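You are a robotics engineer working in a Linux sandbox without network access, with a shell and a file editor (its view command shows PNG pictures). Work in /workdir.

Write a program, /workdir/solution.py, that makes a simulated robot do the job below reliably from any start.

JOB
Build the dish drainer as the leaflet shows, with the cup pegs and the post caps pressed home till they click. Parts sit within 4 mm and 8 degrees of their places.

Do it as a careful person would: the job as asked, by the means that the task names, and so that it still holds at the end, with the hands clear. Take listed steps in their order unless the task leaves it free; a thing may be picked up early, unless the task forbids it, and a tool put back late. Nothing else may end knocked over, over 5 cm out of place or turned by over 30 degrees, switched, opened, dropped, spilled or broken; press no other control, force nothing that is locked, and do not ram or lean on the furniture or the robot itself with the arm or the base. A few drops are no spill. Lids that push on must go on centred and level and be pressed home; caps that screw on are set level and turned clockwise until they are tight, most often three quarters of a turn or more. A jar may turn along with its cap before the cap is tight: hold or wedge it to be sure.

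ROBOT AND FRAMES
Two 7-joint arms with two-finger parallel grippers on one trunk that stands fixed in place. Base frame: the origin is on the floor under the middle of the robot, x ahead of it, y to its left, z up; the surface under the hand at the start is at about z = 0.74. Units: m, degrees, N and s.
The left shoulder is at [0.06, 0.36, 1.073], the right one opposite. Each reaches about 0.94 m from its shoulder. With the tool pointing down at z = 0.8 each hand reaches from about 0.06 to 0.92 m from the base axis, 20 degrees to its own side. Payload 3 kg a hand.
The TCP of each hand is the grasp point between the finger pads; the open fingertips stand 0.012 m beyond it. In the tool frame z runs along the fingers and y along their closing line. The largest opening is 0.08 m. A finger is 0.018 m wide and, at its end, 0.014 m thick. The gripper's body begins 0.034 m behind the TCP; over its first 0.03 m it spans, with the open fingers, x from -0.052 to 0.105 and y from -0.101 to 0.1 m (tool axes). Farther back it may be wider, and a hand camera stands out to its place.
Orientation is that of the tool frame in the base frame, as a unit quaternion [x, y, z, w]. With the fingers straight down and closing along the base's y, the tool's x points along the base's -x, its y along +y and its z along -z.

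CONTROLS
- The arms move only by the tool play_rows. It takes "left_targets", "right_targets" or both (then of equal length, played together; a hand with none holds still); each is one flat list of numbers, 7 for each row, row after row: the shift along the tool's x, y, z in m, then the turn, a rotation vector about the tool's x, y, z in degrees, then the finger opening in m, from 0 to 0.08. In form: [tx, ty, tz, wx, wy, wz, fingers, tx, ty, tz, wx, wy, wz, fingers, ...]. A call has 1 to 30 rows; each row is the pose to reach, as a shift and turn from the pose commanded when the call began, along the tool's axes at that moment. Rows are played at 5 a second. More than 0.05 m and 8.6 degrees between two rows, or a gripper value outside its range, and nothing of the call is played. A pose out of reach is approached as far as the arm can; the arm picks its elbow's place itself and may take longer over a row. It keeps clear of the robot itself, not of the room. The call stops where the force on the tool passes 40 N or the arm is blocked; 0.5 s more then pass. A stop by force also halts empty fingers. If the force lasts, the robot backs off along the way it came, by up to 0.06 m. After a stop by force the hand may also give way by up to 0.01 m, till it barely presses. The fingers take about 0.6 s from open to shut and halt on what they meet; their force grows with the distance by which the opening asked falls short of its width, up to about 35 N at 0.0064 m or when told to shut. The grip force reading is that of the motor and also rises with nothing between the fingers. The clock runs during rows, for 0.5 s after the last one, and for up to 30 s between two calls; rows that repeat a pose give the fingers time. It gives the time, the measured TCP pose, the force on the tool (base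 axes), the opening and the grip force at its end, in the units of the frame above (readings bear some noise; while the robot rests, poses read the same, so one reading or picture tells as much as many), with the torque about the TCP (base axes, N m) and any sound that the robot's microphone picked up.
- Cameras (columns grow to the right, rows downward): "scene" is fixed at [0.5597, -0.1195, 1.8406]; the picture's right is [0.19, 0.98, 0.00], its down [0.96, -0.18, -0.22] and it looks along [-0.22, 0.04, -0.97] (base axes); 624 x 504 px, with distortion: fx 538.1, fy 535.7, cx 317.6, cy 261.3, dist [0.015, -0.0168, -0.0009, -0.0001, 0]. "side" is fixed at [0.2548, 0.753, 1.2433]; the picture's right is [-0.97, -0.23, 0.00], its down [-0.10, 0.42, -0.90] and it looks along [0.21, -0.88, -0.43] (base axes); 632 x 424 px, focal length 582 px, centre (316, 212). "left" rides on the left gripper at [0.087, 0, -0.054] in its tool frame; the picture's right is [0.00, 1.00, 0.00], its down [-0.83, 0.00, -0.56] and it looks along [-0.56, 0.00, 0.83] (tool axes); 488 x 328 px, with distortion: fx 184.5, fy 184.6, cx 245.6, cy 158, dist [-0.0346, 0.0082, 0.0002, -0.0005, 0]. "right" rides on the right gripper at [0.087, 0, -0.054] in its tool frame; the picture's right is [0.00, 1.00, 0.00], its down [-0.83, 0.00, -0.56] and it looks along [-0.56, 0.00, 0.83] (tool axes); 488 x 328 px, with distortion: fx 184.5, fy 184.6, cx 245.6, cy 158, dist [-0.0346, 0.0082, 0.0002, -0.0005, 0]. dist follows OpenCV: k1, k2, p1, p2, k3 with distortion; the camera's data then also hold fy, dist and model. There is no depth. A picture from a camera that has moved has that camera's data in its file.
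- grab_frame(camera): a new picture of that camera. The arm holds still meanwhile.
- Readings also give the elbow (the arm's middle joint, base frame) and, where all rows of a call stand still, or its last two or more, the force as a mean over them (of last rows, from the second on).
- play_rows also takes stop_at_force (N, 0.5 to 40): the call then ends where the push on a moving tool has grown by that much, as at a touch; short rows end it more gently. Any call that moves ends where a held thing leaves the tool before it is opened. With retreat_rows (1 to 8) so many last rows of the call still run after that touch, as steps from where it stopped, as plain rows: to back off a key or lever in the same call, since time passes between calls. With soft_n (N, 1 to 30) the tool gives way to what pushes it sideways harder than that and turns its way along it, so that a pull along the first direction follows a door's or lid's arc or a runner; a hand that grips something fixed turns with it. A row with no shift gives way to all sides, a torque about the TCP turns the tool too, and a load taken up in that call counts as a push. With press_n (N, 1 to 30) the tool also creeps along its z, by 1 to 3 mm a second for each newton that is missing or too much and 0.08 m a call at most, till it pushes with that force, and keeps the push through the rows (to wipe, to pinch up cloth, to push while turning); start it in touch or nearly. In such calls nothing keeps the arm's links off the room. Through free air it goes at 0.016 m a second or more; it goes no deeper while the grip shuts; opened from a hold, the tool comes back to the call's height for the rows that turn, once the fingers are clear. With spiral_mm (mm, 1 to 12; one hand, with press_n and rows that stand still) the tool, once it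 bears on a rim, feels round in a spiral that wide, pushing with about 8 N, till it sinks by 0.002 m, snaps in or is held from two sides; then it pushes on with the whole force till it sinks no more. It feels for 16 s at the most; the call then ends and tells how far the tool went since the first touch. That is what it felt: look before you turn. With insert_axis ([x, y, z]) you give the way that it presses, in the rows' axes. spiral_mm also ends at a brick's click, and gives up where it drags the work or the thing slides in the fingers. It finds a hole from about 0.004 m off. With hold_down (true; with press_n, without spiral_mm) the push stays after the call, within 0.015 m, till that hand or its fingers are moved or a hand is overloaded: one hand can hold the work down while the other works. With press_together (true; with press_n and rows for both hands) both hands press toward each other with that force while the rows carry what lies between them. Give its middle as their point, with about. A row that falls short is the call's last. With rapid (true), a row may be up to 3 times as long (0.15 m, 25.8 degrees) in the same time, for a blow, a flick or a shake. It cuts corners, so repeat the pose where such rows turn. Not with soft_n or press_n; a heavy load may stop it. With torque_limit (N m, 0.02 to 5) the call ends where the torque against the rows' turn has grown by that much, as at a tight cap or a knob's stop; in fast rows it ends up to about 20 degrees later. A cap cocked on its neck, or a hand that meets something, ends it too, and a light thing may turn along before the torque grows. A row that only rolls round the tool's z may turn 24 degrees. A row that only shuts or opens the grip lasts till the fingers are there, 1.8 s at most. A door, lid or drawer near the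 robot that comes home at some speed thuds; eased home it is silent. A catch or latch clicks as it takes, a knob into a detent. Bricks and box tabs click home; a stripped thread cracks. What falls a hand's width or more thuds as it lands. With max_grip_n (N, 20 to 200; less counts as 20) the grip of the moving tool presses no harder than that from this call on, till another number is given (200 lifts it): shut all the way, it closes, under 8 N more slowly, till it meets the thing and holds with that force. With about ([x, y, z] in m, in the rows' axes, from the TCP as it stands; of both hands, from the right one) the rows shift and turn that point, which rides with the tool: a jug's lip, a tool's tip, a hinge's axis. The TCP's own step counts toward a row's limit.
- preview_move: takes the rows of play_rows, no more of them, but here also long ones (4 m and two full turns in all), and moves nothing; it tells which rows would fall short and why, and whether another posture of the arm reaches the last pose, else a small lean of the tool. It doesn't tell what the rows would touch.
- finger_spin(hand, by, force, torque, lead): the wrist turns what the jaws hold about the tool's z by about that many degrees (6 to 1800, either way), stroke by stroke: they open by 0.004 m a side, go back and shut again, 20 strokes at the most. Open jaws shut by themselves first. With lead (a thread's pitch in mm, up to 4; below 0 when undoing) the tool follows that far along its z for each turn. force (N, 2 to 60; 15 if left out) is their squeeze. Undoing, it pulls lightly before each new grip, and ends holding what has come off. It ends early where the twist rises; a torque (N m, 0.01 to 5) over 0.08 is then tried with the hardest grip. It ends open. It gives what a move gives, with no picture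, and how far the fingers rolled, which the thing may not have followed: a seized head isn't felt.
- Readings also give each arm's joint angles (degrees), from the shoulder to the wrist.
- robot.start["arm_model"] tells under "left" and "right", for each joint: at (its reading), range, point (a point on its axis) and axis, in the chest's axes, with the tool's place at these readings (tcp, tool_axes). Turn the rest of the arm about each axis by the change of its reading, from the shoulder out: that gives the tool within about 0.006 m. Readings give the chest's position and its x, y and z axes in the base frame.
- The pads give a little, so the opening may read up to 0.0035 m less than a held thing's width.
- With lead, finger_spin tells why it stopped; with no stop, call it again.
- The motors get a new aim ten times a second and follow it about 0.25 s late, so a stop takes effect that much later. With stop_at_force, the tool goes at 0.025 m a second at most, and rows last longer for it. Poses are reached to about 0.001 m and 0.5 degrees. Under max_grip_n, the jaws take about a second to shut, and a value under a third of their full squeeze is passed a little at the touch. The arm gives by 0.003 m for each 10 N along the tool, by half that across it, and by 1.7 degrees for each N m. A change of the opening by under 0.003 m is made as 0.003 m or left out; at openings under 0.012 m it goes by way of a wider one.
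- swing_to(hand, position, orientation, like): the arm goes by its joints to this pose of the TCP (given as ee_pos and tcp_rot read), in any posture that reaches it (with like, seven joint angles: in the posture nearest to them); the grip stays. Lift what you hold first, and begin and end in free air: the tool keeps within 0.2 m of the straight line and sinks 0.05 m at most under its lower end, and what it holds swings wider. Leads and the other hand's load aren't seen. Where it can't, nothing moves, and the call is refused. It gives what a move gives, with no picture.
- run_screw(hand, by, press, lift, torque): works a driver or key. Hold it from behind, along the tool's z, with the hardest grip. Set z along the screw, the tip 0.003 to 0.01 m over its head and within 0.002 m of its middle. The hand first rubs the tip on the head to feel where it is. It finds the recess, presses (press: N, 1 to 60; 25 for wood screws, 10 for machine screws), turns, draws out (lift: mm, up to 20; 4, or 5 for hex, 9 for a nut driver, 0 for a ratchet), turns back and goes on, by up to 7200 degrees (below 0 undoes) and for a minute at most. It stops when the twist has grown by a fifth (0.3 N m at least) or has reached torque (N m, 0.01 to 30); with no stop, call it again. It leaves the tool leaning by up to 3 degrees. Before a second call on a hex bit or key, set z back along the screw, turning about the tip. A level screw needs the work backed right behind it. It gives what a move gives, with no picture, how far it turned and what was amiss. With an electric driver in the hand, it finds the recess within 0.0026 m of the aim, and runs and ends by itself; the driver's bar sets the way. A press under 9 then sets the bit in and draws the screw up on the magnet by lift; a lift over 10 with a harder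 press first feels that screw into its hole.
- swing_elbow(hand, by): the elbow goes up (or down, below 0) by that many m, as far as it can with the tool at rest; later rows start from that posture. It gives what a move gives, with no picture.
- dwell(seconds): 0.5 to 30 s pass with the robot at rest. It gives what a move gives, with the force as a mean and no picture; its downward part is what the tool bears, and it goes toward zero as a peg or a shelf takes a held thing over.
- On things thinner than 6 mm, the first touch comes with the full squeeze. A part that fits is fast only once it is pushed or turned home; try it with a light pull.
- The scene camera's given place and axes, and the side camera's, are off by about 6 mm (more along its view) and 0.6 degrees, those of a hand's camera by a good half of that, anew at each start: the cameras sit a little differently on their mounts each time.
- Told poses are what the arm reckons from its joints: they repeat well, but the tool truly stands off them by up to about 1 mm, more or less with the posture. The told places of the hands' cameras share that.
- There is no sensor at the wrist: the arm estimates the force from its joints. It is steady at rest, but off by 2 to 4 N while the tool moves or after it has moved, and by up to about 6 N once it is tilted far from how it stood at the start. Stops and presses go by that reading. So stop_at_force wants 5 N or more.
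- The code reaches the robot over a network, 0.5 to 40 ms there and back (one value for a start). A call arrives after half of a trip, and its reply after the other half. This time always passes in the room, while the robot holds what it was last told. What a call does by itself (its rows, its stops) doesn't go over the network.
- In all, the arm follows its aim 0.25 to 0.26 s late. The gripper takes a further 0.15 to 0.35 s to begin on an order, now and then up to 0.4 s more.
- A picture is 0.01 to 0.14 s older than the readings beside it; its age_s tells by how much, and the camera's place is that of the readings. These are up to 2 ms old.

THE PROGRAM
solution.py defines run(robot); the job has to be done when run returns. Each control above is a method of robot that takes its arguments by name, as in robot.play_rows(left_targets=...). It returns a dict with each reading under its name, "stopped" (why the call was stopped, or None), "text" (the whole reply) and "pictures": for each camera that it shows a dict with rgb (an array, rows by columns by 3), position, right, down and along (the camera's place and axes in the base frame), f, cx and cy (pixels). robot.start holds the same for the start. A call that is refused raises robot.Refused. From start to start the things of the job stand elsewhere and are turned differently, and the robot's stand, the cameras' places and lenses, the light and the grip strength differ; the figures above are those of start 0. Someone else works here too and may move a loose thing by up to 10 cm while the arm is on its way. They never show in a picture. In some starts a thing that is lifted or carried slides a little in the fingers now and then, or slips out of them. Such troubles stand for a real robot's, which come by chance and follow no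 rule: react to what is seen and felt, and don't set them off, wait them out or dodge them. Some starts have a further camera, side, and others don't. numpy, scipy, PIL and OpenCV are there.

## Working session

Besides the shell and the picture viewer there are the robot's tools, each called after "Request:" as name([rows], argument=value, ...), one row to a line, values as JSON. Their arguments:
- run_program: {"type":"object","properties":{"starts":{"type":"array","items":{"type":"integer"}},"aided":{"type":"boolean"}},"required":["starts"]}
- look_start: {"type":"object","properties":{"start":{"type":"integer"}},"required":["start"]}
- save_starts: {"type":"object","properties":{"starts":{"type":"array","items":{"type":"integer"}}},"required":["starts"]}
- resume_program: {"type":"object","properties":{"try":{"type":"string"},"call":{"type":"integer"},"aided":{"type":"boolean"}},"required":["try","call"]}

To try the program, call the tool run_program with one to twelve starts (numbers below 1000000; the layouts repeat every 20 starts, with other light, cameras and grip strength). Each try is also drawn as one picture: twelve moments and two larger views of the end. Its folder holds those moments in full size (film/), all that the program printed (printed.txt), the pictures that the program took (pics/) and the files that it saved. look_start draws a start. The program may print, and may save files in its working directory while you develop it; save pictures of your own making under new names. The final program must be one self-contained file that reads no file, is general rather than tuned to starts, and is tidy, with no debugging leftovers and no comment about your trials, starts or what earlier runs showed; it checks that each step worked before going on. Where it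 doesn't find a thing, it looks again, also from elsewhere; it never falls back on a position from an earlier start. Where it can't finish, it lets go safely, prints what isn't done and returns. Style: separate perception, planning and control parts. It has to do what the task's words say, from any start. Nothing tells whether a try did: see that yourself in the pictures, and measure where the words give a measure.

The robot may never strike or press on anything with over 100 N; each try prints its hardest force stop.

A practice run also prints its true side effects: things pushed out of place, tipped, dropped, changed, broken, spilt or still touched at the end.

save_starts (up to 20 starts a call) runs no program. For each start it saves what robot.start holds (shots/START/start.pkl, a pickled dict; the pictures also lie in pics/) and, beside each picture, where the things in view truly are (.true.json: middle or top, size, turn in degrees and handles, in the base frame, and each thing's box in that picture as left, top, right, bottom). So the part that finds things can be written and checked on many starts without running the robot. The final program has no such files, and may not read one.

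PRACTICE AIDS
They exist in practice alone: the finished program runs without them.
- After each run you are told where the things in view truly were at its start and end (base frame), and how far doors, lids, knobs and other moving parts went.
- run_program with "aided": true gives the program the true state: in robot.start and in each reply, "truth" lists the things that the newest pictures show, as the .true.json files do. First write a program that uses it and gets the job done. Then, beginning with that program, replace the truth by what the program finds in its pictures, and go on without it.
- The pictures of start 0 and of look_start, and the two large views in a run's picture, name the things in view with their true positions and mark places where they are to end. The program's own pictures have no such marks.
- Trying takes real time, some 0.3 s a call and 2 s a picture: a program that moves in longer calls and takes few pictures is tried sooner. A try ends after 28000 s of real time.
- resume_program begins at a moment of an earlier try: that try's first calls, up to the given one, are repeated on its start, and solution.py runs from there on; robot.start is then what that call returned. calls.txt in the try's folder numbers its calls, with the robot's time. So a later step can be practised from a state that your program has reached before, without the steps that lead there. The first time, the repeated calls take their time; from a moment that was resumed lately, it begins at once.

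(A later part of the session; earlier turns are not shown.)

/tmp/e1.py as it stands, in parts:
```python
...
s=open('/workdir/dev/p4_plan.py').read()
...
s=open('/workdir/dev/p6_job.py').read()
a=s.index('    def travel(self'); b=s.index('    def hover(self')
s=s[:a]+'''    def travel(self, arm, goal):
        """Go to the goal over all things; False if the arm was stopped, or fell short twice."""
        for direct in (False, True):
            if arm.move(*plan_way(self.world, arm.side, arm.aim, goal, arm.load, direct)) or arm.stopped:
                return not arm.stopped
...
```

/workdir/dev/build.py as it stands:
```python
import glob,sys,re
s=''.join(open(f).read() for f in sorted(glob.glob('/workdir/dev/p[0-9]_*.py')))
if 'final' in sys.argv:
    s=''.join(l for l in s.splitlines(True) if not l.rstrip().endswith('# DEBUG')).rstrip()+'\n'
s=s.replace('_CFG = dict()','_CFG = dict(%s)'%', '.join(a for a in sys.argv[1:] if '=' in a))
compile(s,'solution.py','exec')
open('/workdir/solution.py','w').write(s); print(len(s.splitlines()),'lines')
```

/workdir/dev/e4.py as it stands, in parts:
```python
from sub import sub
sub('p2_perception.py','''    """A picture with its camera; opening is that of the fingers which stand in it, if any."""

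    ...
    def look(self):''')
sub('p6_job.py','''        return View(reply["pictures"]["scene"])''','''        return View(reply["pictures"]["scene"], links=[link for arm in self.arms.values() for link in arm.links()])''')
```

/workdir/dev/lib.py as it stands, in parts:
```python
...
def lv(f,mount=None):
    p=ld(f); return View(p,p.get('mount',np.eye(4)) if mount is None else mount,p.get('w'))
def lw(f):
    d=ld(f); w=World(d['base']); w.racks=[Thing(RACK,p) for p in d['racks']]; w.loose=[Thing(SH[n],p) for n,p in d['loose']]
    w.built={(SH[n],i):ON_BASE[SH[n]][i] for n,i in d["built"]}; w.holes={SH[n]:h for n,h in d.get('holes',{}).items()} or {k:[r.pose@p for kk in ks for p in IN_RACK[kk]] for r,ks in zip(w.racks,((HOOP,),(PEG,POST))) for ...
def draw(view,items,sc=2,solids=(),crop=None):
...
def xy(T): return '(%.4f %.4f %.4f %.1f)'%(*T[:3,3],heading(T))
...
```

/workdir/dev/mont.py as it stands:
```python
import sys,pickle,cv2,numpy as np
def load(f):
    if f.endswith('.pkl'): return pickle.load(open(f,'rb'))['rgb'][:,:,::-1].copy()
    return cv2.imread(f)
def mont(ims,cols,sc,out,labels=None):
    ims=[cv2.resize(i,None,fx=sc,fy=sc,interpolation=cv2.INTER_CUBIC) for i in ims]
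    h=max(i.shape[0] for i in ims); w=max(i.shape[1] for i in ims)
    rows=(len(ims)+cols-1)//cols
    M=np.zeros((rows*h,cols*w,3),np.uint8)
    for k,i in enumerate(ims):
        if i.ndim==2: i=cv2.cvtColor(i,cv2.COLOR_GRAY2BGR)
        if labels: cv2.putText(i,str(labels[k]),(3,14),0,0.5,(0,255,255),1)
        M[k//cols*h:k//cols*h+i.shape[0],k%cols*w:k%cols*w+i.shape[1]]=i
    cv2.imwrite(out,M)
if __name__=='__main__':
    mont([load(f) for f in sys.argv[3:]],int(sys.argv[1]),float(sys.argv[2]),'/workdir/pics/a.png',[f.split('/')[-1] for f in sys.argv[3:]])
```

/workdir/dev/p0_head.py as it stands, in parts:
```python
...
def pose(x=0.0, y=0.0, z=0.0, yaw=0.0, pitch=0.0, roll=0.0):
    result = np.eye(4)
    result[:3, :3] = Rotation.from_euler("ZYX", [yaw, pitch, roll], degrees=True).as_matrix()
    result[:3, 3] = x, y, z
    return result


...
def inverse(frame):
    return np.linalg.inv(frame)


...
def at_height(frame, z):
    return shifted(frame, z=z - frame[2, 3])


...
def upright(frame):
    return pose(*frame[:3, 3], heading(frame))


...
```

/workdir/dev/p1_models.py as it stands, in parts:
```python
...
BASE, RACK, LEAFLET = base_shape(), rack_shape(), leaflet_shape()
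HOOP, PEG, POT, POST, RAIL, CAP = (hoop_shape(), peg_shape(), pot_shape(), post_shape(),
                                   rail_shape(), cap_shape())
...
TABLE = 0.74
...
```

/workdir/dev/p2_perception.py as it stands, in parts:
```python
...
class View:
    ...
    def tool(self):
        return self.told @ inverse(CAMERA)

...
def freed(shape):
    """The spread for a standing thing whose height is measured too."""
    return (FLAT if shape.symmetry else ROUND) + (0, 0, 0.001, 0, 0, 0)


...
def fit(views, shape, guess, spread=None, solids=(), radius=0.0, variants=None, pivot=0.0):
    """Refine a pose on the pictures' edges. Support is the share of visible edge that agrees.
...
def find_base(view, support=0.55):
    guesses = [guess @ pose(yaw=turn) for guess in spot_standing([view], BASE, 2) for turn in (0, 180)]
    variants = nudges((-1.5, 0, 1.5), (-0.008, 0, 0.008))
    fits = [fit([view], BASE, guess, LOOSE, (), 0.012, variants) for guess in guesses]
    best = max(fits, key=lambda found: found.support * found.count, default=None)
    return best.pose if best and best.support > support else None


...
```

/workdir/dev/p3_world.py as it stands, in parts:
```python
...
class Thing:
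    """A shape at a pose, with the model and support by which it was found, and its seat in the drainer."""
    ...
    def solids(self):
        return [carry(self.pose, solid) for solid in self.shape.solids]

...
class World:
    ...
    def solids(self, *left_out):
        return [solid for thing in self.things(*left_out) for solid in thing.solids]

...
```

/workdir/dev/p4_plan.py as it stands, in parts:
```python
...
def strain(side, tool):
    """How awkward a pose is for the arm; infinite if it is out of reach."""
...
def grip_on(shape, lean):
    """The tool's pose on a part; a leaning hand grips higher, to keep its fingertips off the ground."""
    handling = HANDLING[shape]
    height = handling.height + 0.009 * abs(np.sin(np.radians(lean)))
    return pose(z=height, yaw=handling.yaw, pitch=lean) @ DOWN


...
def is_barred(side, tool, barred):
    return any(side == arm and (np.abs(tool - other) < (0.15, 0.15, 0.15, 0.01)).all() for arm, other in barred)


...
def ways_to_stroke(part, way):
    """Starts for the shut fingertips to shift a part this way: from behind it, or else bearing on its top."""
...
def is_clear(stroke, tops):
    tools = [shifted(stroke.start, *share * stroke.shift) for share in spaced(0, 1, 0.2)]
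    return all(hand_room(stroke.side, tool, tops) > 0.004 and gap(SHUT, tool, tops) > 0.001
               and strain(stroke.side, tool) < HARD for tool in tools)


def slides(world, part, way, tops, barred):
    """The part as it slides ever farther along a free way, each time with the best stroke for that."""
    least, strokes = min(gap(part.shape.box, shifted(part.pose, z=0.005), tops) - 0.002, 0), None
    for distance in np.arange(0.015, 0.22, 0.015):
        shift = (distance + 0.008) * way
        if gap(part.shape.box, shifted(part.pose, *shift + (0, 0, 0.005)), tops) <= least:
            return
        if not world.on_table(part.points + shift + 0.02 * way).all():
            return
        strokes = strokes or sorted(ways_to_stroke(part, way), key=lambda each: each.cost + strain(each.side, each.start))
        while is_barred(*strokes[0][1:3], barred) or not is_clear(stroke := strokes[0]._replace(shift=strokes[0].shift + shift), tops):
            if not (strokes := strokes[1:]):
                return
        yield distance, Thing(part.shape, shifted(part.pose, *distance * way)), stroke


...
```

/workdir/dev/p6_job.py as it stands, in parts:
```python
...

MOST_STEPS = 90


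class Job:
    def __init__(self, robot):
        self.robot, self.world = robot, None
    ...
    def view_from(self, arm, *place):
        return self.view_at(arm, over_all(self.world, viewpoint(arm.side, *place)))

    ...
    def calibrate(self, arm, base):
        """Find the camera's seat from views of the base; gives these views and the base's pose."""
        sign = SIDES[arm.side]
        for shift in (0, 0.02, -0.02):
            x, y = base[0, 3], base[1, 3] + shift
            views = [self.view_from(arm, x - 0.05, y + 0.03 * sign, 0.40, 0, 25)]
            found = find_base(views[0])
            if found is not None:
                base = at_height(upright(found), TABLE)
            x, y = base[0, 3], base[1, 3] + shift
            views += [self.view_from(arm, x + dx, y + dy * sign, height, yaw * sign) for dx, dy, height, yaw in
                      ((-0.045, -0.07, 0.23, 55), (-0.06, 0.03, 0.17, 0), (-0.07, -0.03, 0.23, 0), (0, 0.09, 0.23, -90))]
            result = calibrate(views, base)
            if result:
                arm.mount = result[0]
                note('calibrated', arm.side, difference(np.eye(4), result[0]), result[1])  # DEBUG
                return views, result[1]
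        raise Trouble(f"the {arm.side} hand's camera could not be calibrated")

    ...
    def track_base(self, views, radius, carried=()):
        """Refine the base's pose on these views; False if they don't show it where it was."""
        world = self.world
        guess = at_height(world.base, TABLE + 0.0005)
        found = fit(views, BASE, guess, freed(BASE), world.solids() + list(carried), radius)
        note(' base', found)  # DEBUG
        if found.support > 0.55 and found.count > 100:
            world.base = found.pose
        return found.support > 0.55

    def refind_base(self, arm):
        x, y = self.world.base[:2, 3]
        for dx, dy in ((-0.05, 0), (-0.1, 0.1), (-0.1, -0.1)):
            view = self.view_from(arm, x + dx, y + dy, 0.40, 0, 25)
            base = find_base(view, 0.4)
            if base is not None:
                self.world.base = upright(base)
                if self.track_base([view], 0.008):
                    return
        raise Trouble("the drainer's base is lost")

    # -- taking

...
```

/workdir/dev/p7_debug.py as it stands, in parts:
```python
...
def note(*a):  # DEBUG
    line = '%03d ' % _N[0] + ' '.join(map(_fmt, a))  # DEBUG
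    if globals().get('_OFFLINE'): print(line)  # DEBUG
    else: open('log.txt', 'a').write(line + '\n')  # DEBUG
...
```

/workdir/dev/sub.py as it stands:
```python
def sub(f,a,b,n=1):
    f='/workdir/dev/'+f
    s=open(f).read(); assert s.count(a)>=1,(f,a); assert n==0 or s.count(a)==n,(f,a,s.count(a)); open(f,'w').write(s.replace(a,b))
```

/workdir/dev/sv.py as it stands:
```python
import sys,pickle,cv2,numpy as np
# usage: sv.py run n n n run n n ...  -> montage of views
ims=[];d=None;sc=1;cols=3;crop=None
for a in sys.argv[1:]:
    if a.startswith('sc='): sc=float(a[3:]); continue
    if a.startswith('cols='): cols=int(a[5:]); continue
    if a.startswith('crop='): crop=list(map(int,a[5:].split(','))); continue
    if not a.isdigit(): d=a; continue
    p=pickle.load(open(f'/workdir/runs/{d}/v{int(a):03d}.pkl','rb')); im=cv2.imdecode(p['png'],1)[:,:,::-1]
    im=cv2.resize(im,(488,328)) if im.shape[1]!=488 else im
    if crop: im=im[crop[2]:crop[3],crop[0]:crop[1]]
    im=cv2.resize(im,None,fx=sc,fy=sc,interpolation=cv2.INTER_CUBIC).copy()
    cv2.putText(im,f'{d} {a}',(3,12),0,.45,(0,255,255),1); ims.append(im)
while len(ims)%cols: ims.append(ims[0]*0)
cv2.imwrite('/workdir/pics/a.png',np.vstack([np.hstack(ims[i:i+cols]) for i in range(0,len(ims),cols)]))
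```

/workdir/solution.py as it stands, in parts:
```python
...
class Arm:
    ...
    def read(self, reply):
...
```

View /workdir/pics/b.png

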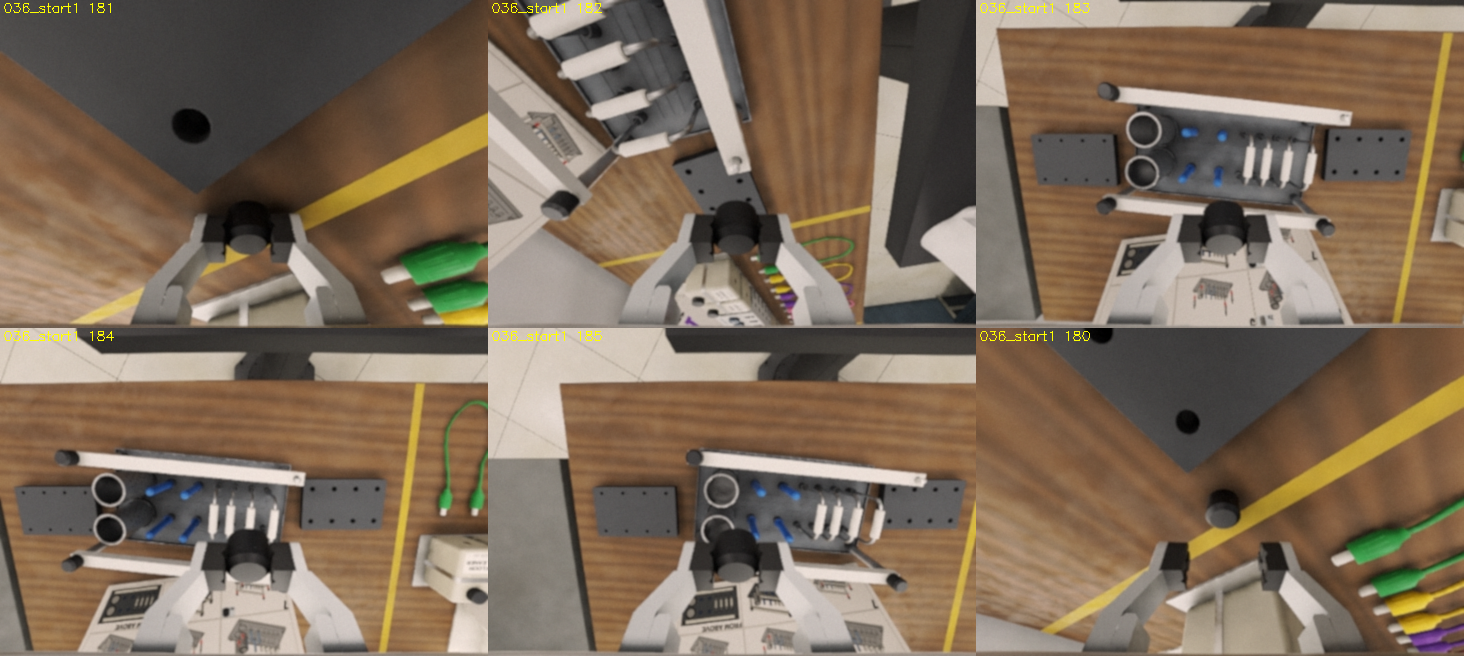

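View /workdir/pics/a.png

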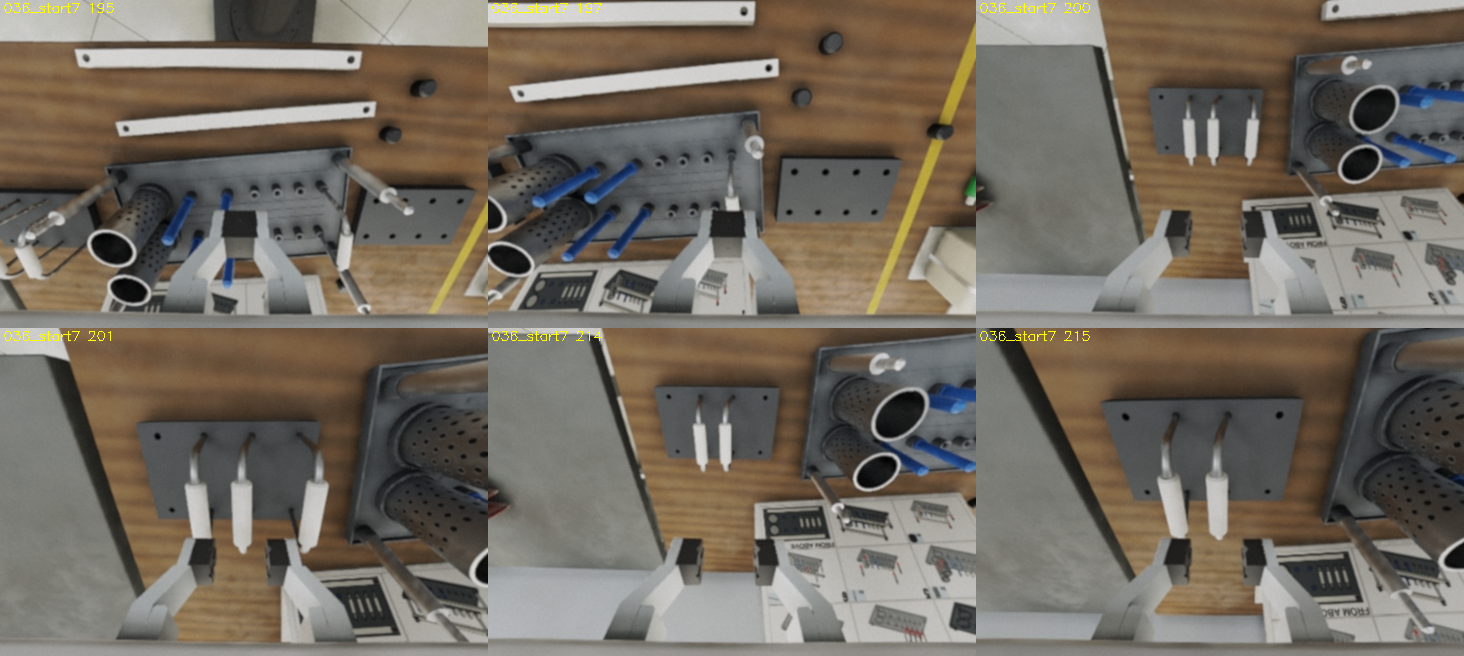

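```bash
cd /workdir/dev; cat lib.py | head -60; cat ../runs/03[3-6]*/log.txt ../runs/032*/log.txt | grep " base " | awk -F'|' '{split($2,a,","); b=int(a[1]*20)/20; n[b]++} END{for(k in n) print k, n[k]}' | sort -n; grep -l "base is lost" ../runs/*/log.txt
```

```text
import pickle,glob,sys,time
exec(''.join(open(f).read() for f in sorted(glob.glob('/workdir/dev/p[0-9]_*.py'))))
_OFFLINE=True
from mont import mont
np.set_printoptions(precision=4,suppress=True,linewidth=200)
SH={s.name:s for s in ORDER}
def ld(f):
    p=pickle.load(open(f,'rb'))
    if isinstance(p,dict) and 'png' in p: p['rgb']=cv2.imdecode(p['png'],1)
    return p
def lv(f,mount=None):
    p=ld(f); return View(p,p.get('mount',np.eye(4)) if mount is None else mount,p.get('w'))
def lw(f):
    d=ld(f); w=World(d['base']); w.racks=[Thing(RACK,p) for p in d['racks']]; w.loose=[Thing(SH[n],p) for n,p in d['loose']]
    w.built={(SH[n],i):ON_BASE[SH[n]][i] for n,i in d["built"]}; w.holes={SH[n]:h for n,h in d.get('holes',{}).items()} or {k:[r.pose@p for kk in ks for p in IN_RACK[kk]] for r,ks in zip(w.racks,((HOOP,),(PEG,POST))) for k in ks}; w.table=d['table']; w.bench=d.get('bench',w.table); w.clutter=d['clutter']; w.leaflet=d.get('leaflet',w.leaflet); return w
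def draw(view,items,sc=2,solids=(),crop=None):
    im=cv2.resize(np.clip(view.rgb,0,255).astype(np.uint8)[:,:,::-1],None,fx=sc,fy=sc,interpolation=cv2.INTER_CUBIC)
    cov=view.cover(solids)
    for sh,pl in items:
        e,px,n=view.visible_edges(sh,pl,cov)
        if len(px)==0: continue
        off,cl=trace(view,px,n,e.cue,1.25)
        for p,o,c in zip(px,off,cl):
            q=(p+.5)*sc-.5
            cv2.circle(im,(int(round(q[0]*8)),int(round(q[1]*8))),8 if sc>2 else 4,(0,255,0) if c and abs(o)<.8 else (0,0,255),-1,cv2.LINE_AA,3)
    if crop: im=im[crop[2]*sc:crop[3]*sc,crop[0]*sc:crop[1]*sc]
    return im
def xy(T): return '(%.4f %.4f %.4f %.1f)'%(*T[:3,3],heading(T))
def topmap(w,p,extra=(),half=.2,px=480):
    t=np.r_[w.tops(p),w.clutter]; t=t[np.argsort(t[:,2])]; im=np.full((px,px,3),255,np.uint8); s=px/2/half
    cm=cv2.applyColorMap(np.arange(256,dtype=np.uint8)[None],cv2.COLORMAP_VIRIDIS)[0]
    def at(q): return (int(px/2-(q[1]-p.middle[1])*s),int(px/2-(q[0]-p.middle[0])*s))
    for q in t: cv2.circle(im,at(q),2,tuple(map(int,cm[int(np.clip((q[2]-.74)/.14,0,1)*255)])),-1)
    for q in p.tops: cv2.circle(im,at(q),1,(0,0,255),-1)
    for pts in extra:
        for q in pts: cv2.circle(im,at(q),1,(255,0,255),-1)
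    return im
0 1
0.45 1
0.55 1
0.6 12
0.65 29
0.7 81
0.75 184
0.8 278
0.85 325
0.9 191
0.95 58
../runs/036_start1/log.txt
```

```bash
cd /workdir/dev; cat > t41.py <<'E'
from lib import *
R='/workdir/runs/036_start1/'
w=lw(R+'d186.pkl'); w.base=pose(0.4966,-0.2552,0.7411,-5.4)
print(xy(w.base), list((s.name,i) for s,i in w.built))
ims=[]
for n in (182,183,184,185):
    v=lv(R+'v%03d.pkl'%n)
    sol=w.solids()+Thing(CAP,v.tool@inverse(grip_on(CAP,0))).solids
    g=at_height(w.base,TABLE+.0005)
    for r in (0,0.004,0.008):
        f=fit([v],BASE,g,freed(BASE),sol,r); note(n,r,f)
    f=fit([v],BASE,g,freed(BASE),sol,0)
    ims.append(draw(v,[(BASE,f.pose)],2,[s for s in sol if s[:,2].max()>.76]))
cv2.imwrite('/workdir/pics/a.png',np.vstack([np.hstack(ims[:2]),np.hstack(ims[2:])]))
E
python3 t41.py
```

```text
(0.4966 -0.2552 0.7411 -5.4) [('plate hoop', 0), ('plate hoop', 1), ('plate hoop', 2), ('plate hoop', 3), ('cup peg', 0), ('cup peg', 1), ('cup peg', 2), ('cup peg', 3), ('cutlery pot', 0), ('cutlery pot', 1), ('corner post', 0), ('corner post', 1), ('corner post', 2), ('corner post', 3), ('side rail', 0), ('side rail', 1), ('post cap', 0), ('post cap', 1), ('post cap', 2)]
000 182 0 (0.4984 -0.2544 0.7409 -5.3)|0.73,138
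000 182 0.004 (0.4984 -0.2545 0.7409 -5.3)|0.73,138
000 182 0.008 (0.4989 -0.2468 0.7407 -5.3)|0.48,248
000 183 0 (0.4974 -0.2547 0.7409 -5.2)|0.86,157
000 183 0.004 (0.4974 -0.2547 0.7409 -5.2)|0.86,156
000 183 0.008 (0.4974 -0.2547 0.7409 -5.2)|0.86,157
000 184 0 (0.4978 -0.2542 0.7405 -5.3)|0.64,286
000 184 0.004 (0.4978 -0.2541 0.7404 -5.3)|0.65,279
000 184 0.008 (0.4979 -0.2541 0.7404 -5.3)|0.66,278
000 185 0 (0.4963 -0.2541 0.7418 -5.3)|0.81,248
000 185 0.004 (0.4963 -0.2541 0.7418 -5.3)|0.81,248
000 185 0.008 (0.4963 -0.2541 0.7418 -5.3)|0.83,243
```

View /workdir/pics/a.png

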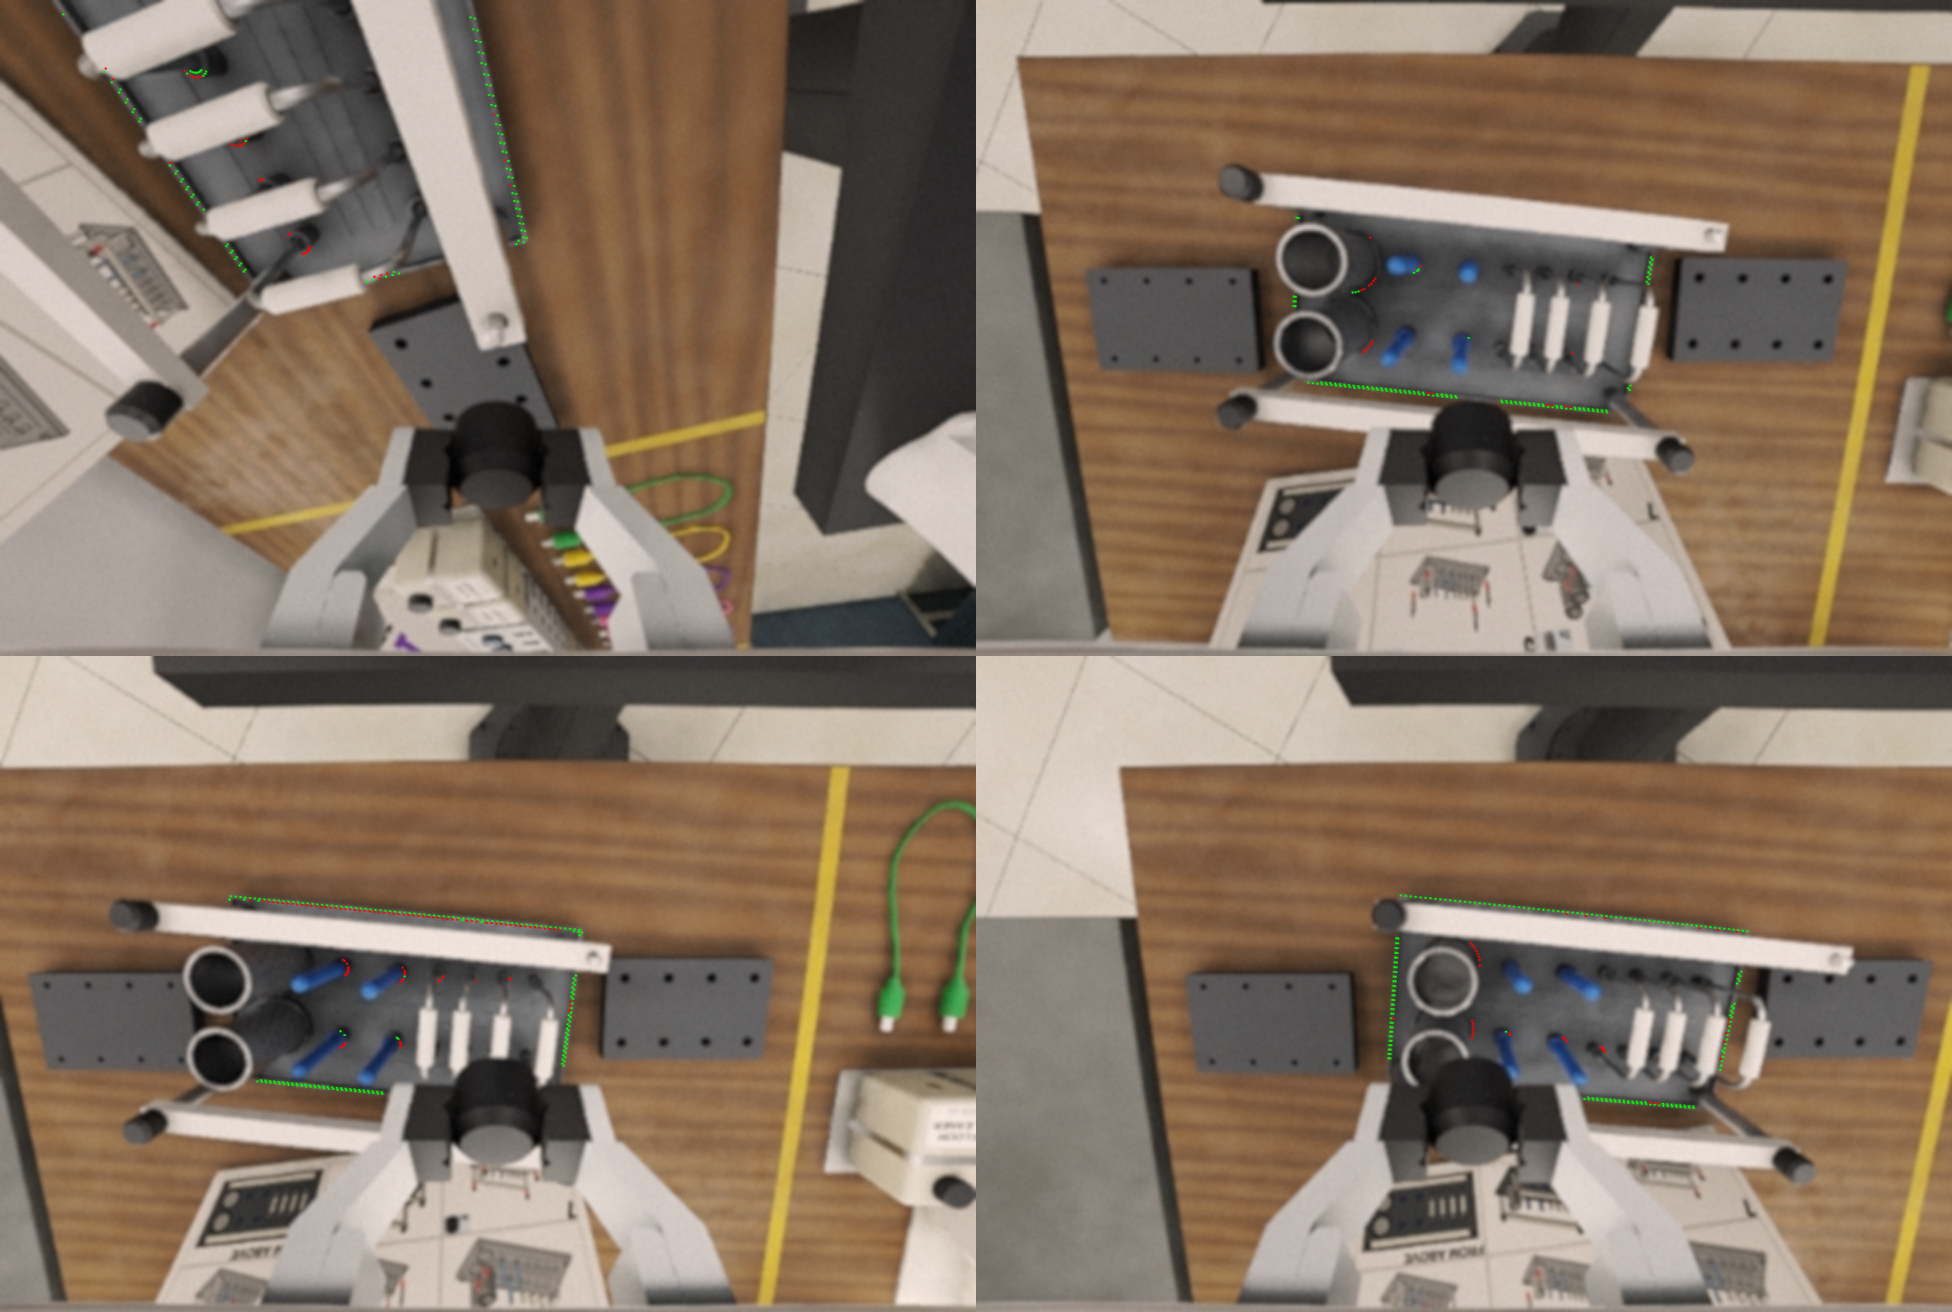

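```bash
cd /workdir/dev; python3 - <<'E'
from sub import sub
sub('p6_job.py','''        guess = at_height(world.base, TABLE + 0.0005)
        found = fit(views, BASE, guess, freed(BASE), world.solids() + list(carried), radius)
''','''        guess, solids = at_height(world.base, TABLE + 0.0005), world.solids() + list(carried)
        found = max((fit(views, BASE, guess, freed(BASE), solids, search) for search in {0, radius}),
                    key=lambda each: each.support)
''')
sub('p6_job.py','''            view = self.view_from(arm, x + dx, y + dy, 0.40, 0, 25)
            base = find_base(view, 0.4)
            if base is not None:
                self.world.base = upright(base)
                if self.track_base([view], 0.008):
                    return
''','''            view = self.view_from(arm, x + dx, y + dy, 0.40, 0, 25)
            if self.track_base([view], 0.008):
                return
            base = find_base(view, 0.4)
            if base is not None:
                self.world.base = upright(base)
                if self.track_base([view], 0.008):
                    return
''')
E
grep -E "^(22[89]|2[34][0-9]) " ../runs/036_start5/log.txt | grep -vE "elbow|raised" | cut -c1-180; grep -E "^(24[89]|25[0-9]) " ../runs/036_start7/log.txt | grep -vE "elbow|raised" | cut -c1-180; python3 sv.py sc=1 cols=3 036_start5 226 230 232 238 239 244
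```

```text
229 FOUND post cap [0.5 0.08 0.76] 76 true [105 -174 14.5] 0
229 RESCUE post cap 0 left 30.6 False skew 0 [] [-9.09 -8.04 9.99] [-95 -20 0] 0.037
231  lying (0.5047 0.0786 0.7605 178.1)|0.48,202 [-0.95 -3.06 -0.87] true [104 -176 13] 0
232  lying (0.5044 0.0788 0.7614 177.7)|0.39,302 [-0.3 0.24 0.89] true [103 -176 13.3] 0
232 TROUBLE a post cap has gone astray
232 HUNT post cap [0.5 0.08 0.76]
237    stray post cap [0.5 0.08 0.77] 75 0.69 407 True True
237    stray post cap [0.34 0.24 0.87] 57 0.55 134 True True
242    stray post cap [0.5 0.08 0.77] 0 0.8 404 True True
242    stray post cap [0.5 0.08 0.77] 1 0.72 276 False True
242 FOUND post cap [0.5 0.08 0.77] 0 true [105 -174 19.1] 0
242 INSTALL post cap 0 right 1.8 (0.3907 0.2553 0.7400 -0.0) lean 0 [0.0 t20 o37] [0.8 t290 o37]
243  high (0.3906 0.2555 0.7411 20.0)|1.00,69 [-0 0]
244  low (0.3908 0.2559 0.7411 20.0)|0.93,69 (0.3905 0.2557 0.7414 20.0)|0.96,138 [-0 0]
244  grip 0.0223 [0 -0.1 1.4]
245   route [0.39 0.26 0.49 0.08 0.58 -0.32] [0.8 0.81 0.82 0.87 0.88 0.88 0.89 0.92 0.92 0.92 0.92 0.92 0.92 0.94]
246  base (0.4934 -0.1565 0.7410 0.9)|0.75,59
247  base (0.4930 -0.1566 0.7408 1.1)|0.78,120
247    ! right [heard: snap] stopped in row 18 (right hand): F (0.5799 -0.3197 0.8843 111.0) [0.1 -0.5 1.4]
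247    push 0.872 (0.5799 -0.3197 0.8843 111.0) [0.1 -0.5 1.4]
247  seated 0.4 1 [1.72 0.05]
249  base (0.4932 -0.1566 0.7408 1.0)|0.81,125
249  check (0.5779 -0.3205 0.8702 1.0)|0.98,138 [-0.2 -0.39 0.39 -1.05 -0.53 0.06]
249 INSTALL post cap 1 left 1.2 (0.6565 0.1769 0.7400 -0.0) lean 0 [0.1 t345 o37] [0.6 t290 o37]
248  check (0.5778 -0.0873 0.8561 5.7)|1.00,248 [0.08 -0.04 0.37 -0.01 -0.04 -0.07]
248 RESCUE side rail 1 left 10.5 False skew 0 [] [0 62.1 14.7] [-84.8 15 0] 0.033
250  lying (0.3420 -0.0783 0.7410 -174.7)|0.72,205 [-2.06 1.28 1] true [-0.76 0.73 1] 180
251  lying (0.3421 -0.0783 0.7410 -174.7)|0.81,295 [0.07 -0.03 0.96] true [-0.63 0.69 0.95] 180
251  grip 0.0185 [-0.4 0.2 1.4]
252 LAY side rail (0.3275 -0.1448 0.8151 95.9) [-84.1 -0 -0] 15
252   route [0.35 -0.14 0.33 -0.14] [0.86 0.87]
252    push 0.8131 (0.3275 -0.1451 0.8137 95.8) [1.2 -0.4 2.2]
253 HUNT side rail [0.32 -0.09 0.79]
258    stray side rail [0.32 -0.09 0.75] 2 0.94 872 True True
258    stray side rail [0.41 -0.11 0.76] 1 0.57 560 True True
```

View /workdir/pics/a.png

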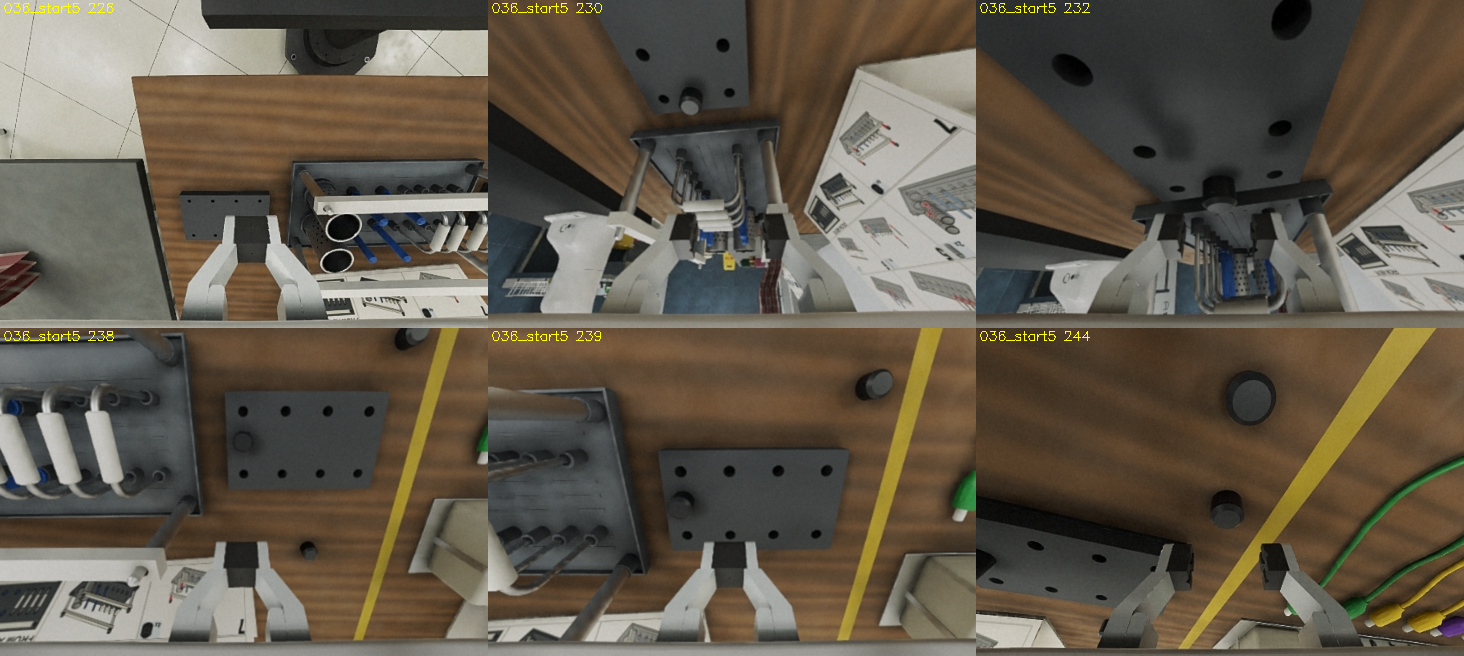

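```bash
cd /workdir/dev; cat > lint.py <<'E'
import ast,re,collections
s=open('/workdir/solution.py').read(); t=ast.parse(s)
for i,l in enumerate(s.splitlines(),1):
    if len(l)>120: print('LONG',i,len(l),l.strip()[:70])
words=collections.Counter(re.findall(r'[A-Za-z_]\w*',s))
used=collections.Counter()
for n in ast.walk(t):
    if isinstance(n,ast.Name) and isinstance(n.ctx,ast.Load): used[n.id]+=1
    if isinstance(n,ast.Attribute) and isinstance(n.ctx,ast.Load): used[n.attr]+=1
for n in ast.walk(t):
    if isinstance(n,(ast.FunctionDef,ast.ClassDef)) and not used[n.name] and not n.name.startswith('__'): print('UNUSED def',n.name)
    if isinstance(n,ast.Attribute) and isinstance(n.ctx,ast.Store) and not used[n.attr]: print('UNUSED attr',n.attr)
    if isinstance(n,ast.FunctionDef):
        loads={m.id for m in ast.walk(n) if isinstance(m,ast.Name) and isinstance(m.ctx,ast.Load)}
        st={m.id for m in ast.walk(n) if isinstance(m,ast.Name) and isinstance(m.ctx,ast.Store)}|{a.arg for a in n.args.args}
        for x in st-loads-{'_','self'}: print('UNUSED local',n.name,x)
for n in t.body:
    if isinstance(n,ast.Assign):
        for m in ast.walk(n):
            if isinstance(m,ast.Name) and isinstance(m.ctx,ast.Store) and not used[m.id]: print('UNUSED const',m.id)
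import builtins
defined={m.id for m in ast.walk(t) if isinstance(m,ast.Name) and isinstance(m.ctx,ast.Store)}|{n.name for n in ast.walk(t) if isinstance(n,(ast.FunctionDef,ast.ClassDef,ast.ExceptHandler))}|{a.arg for a in ast.walk(t) if isinstance(a,ast.arg)}|{(a.asname or a.name) for a in ast.walk(t) if isinstance(a,ast.alias)}|set(dir(builtins))
for m in ast.walk(t):
    if isinstance(m,ast.Name) and m.id not in defined: print('UNDEFINED',m.id,m.lineno)
print(re.findall(r'\n\n\n\n+',s), len(s))
E
python3 build.py final; python3 lint.py; grep -n -iE "debug|trial|start [0-9]|run [0-9]" ../solution.py
```

```text
2455 lines
LONG 1643 122 strokes = strokes or sorted(ways_to_stroke(part, way), key=lambda each
LONG 1644 135 while is_barred(*strokes[0][1:3], barred) or not is_clear(stroke := st
LONG 1974 121 ((-0.045, -0.07, 0.23, 55), (-0.06, 0.03, 0.17, 0), (-0.07, -0.03, 0.2
UNUSED def run
[] 116907
659:    def place(trial):
660:        return guess @ about(pivot, twist(trial))
662:    def residuals(trial):
663:        return np.concatenate([((view.project(carry(place(trial), points)) - found) * normals).sum(1)
798:        def residuals(trial):
799:            mount, place = twist(trial[:6]), base @ twist(trial[6:12])
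802:                for (view, points, normals, found), slack in zip(matches, trial[12:].reshape(-1, 3))])
```

```bash
cd /workdir/dev; python3 - <<'E'
from sub import sub
import re
sub('p4_plan.py','''        strokes = strokes or sorted(ways_to_stroke(part, way), key=lambda each: each.cost + strain(each.side, each.start))
        while is_barred(*strokes[0][1:3], barred) or not is_clear(stroke := strokes[0]._replace(shift=strokes[0].shift + shift), tops):
            if not (strokes := strokes[1:]):
                return
''','''        if strokes is None:
            strokes = [each for each in ways_to_stroke(part, way) if not is_barred(each.side, each.start, barred)]
            strokes.sort(key=lambda each: each.cost + strain(each.side, each.start))
        while strokes and not is_clear(stroke := strokes[0]._replace(shift=strokes[0].shift + shift), tops):
            strokes.pop(0)
        if not strokes:
            return
''')
sub('p6_job.py','''            views += [self.view_from(arm, x + dx, y + dy * sign, height, yaw * sign) for dx, dy, height, yaw in
                      ((-0.045, -0.07, 0.23, 55), (-0.06, 0.03, 0.17, 0), (-0.07, -0.03, 0.23, 0), (0, 0.09, 0.23, -90))]
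''','''            views += [self.view_from(arm, x + dx, y + dy * sign, height, yaw * sign)
                      for dx, dy, height, yaw in CALIBRATION_VIEWS]
''')
sub('p6_job.py','''MOST_STEPS = 90
''','''MOST_STEPS = 90

# Where a hand's camera looks at the base from: ahead of its middle, toward the arm's side, up, and the yaw.
CALIBRATION_VIEWS = ((-0.045, -0.07, 0.23, 55), (-0.06, 0.03, 0.17, 0), (-0.07, -0.03, 0.23, 0), (0, 0.09, 0.23, -90))
''')
s=open('p2_perception.py').read(); open('p2_perception.py','w').write(re.sub(r'\btrial\b','vector',s))
E
grep -n "vector" p2_perception.py; python3 build.py final; python3 lint.py; python3 build.py
```

```text
214:    def place(vector):
215:        return guess @ about(pivot, twist(vector))
217:    def residuals(vector):
218:        return np.concatenate([((view.project(carry(place(vector), points)) - found) * normals).sum(1)
354:        def residuals(vector):
355:            mount, place = twist(vector[:6]), base @ twist(vector[6:12])
358:                for (view, points, normals, found), slack in zip(matches, vector[12:].reshape(-1, 3))])
2461 lines
UNUSED def run
[] 117143
2564 lines
```

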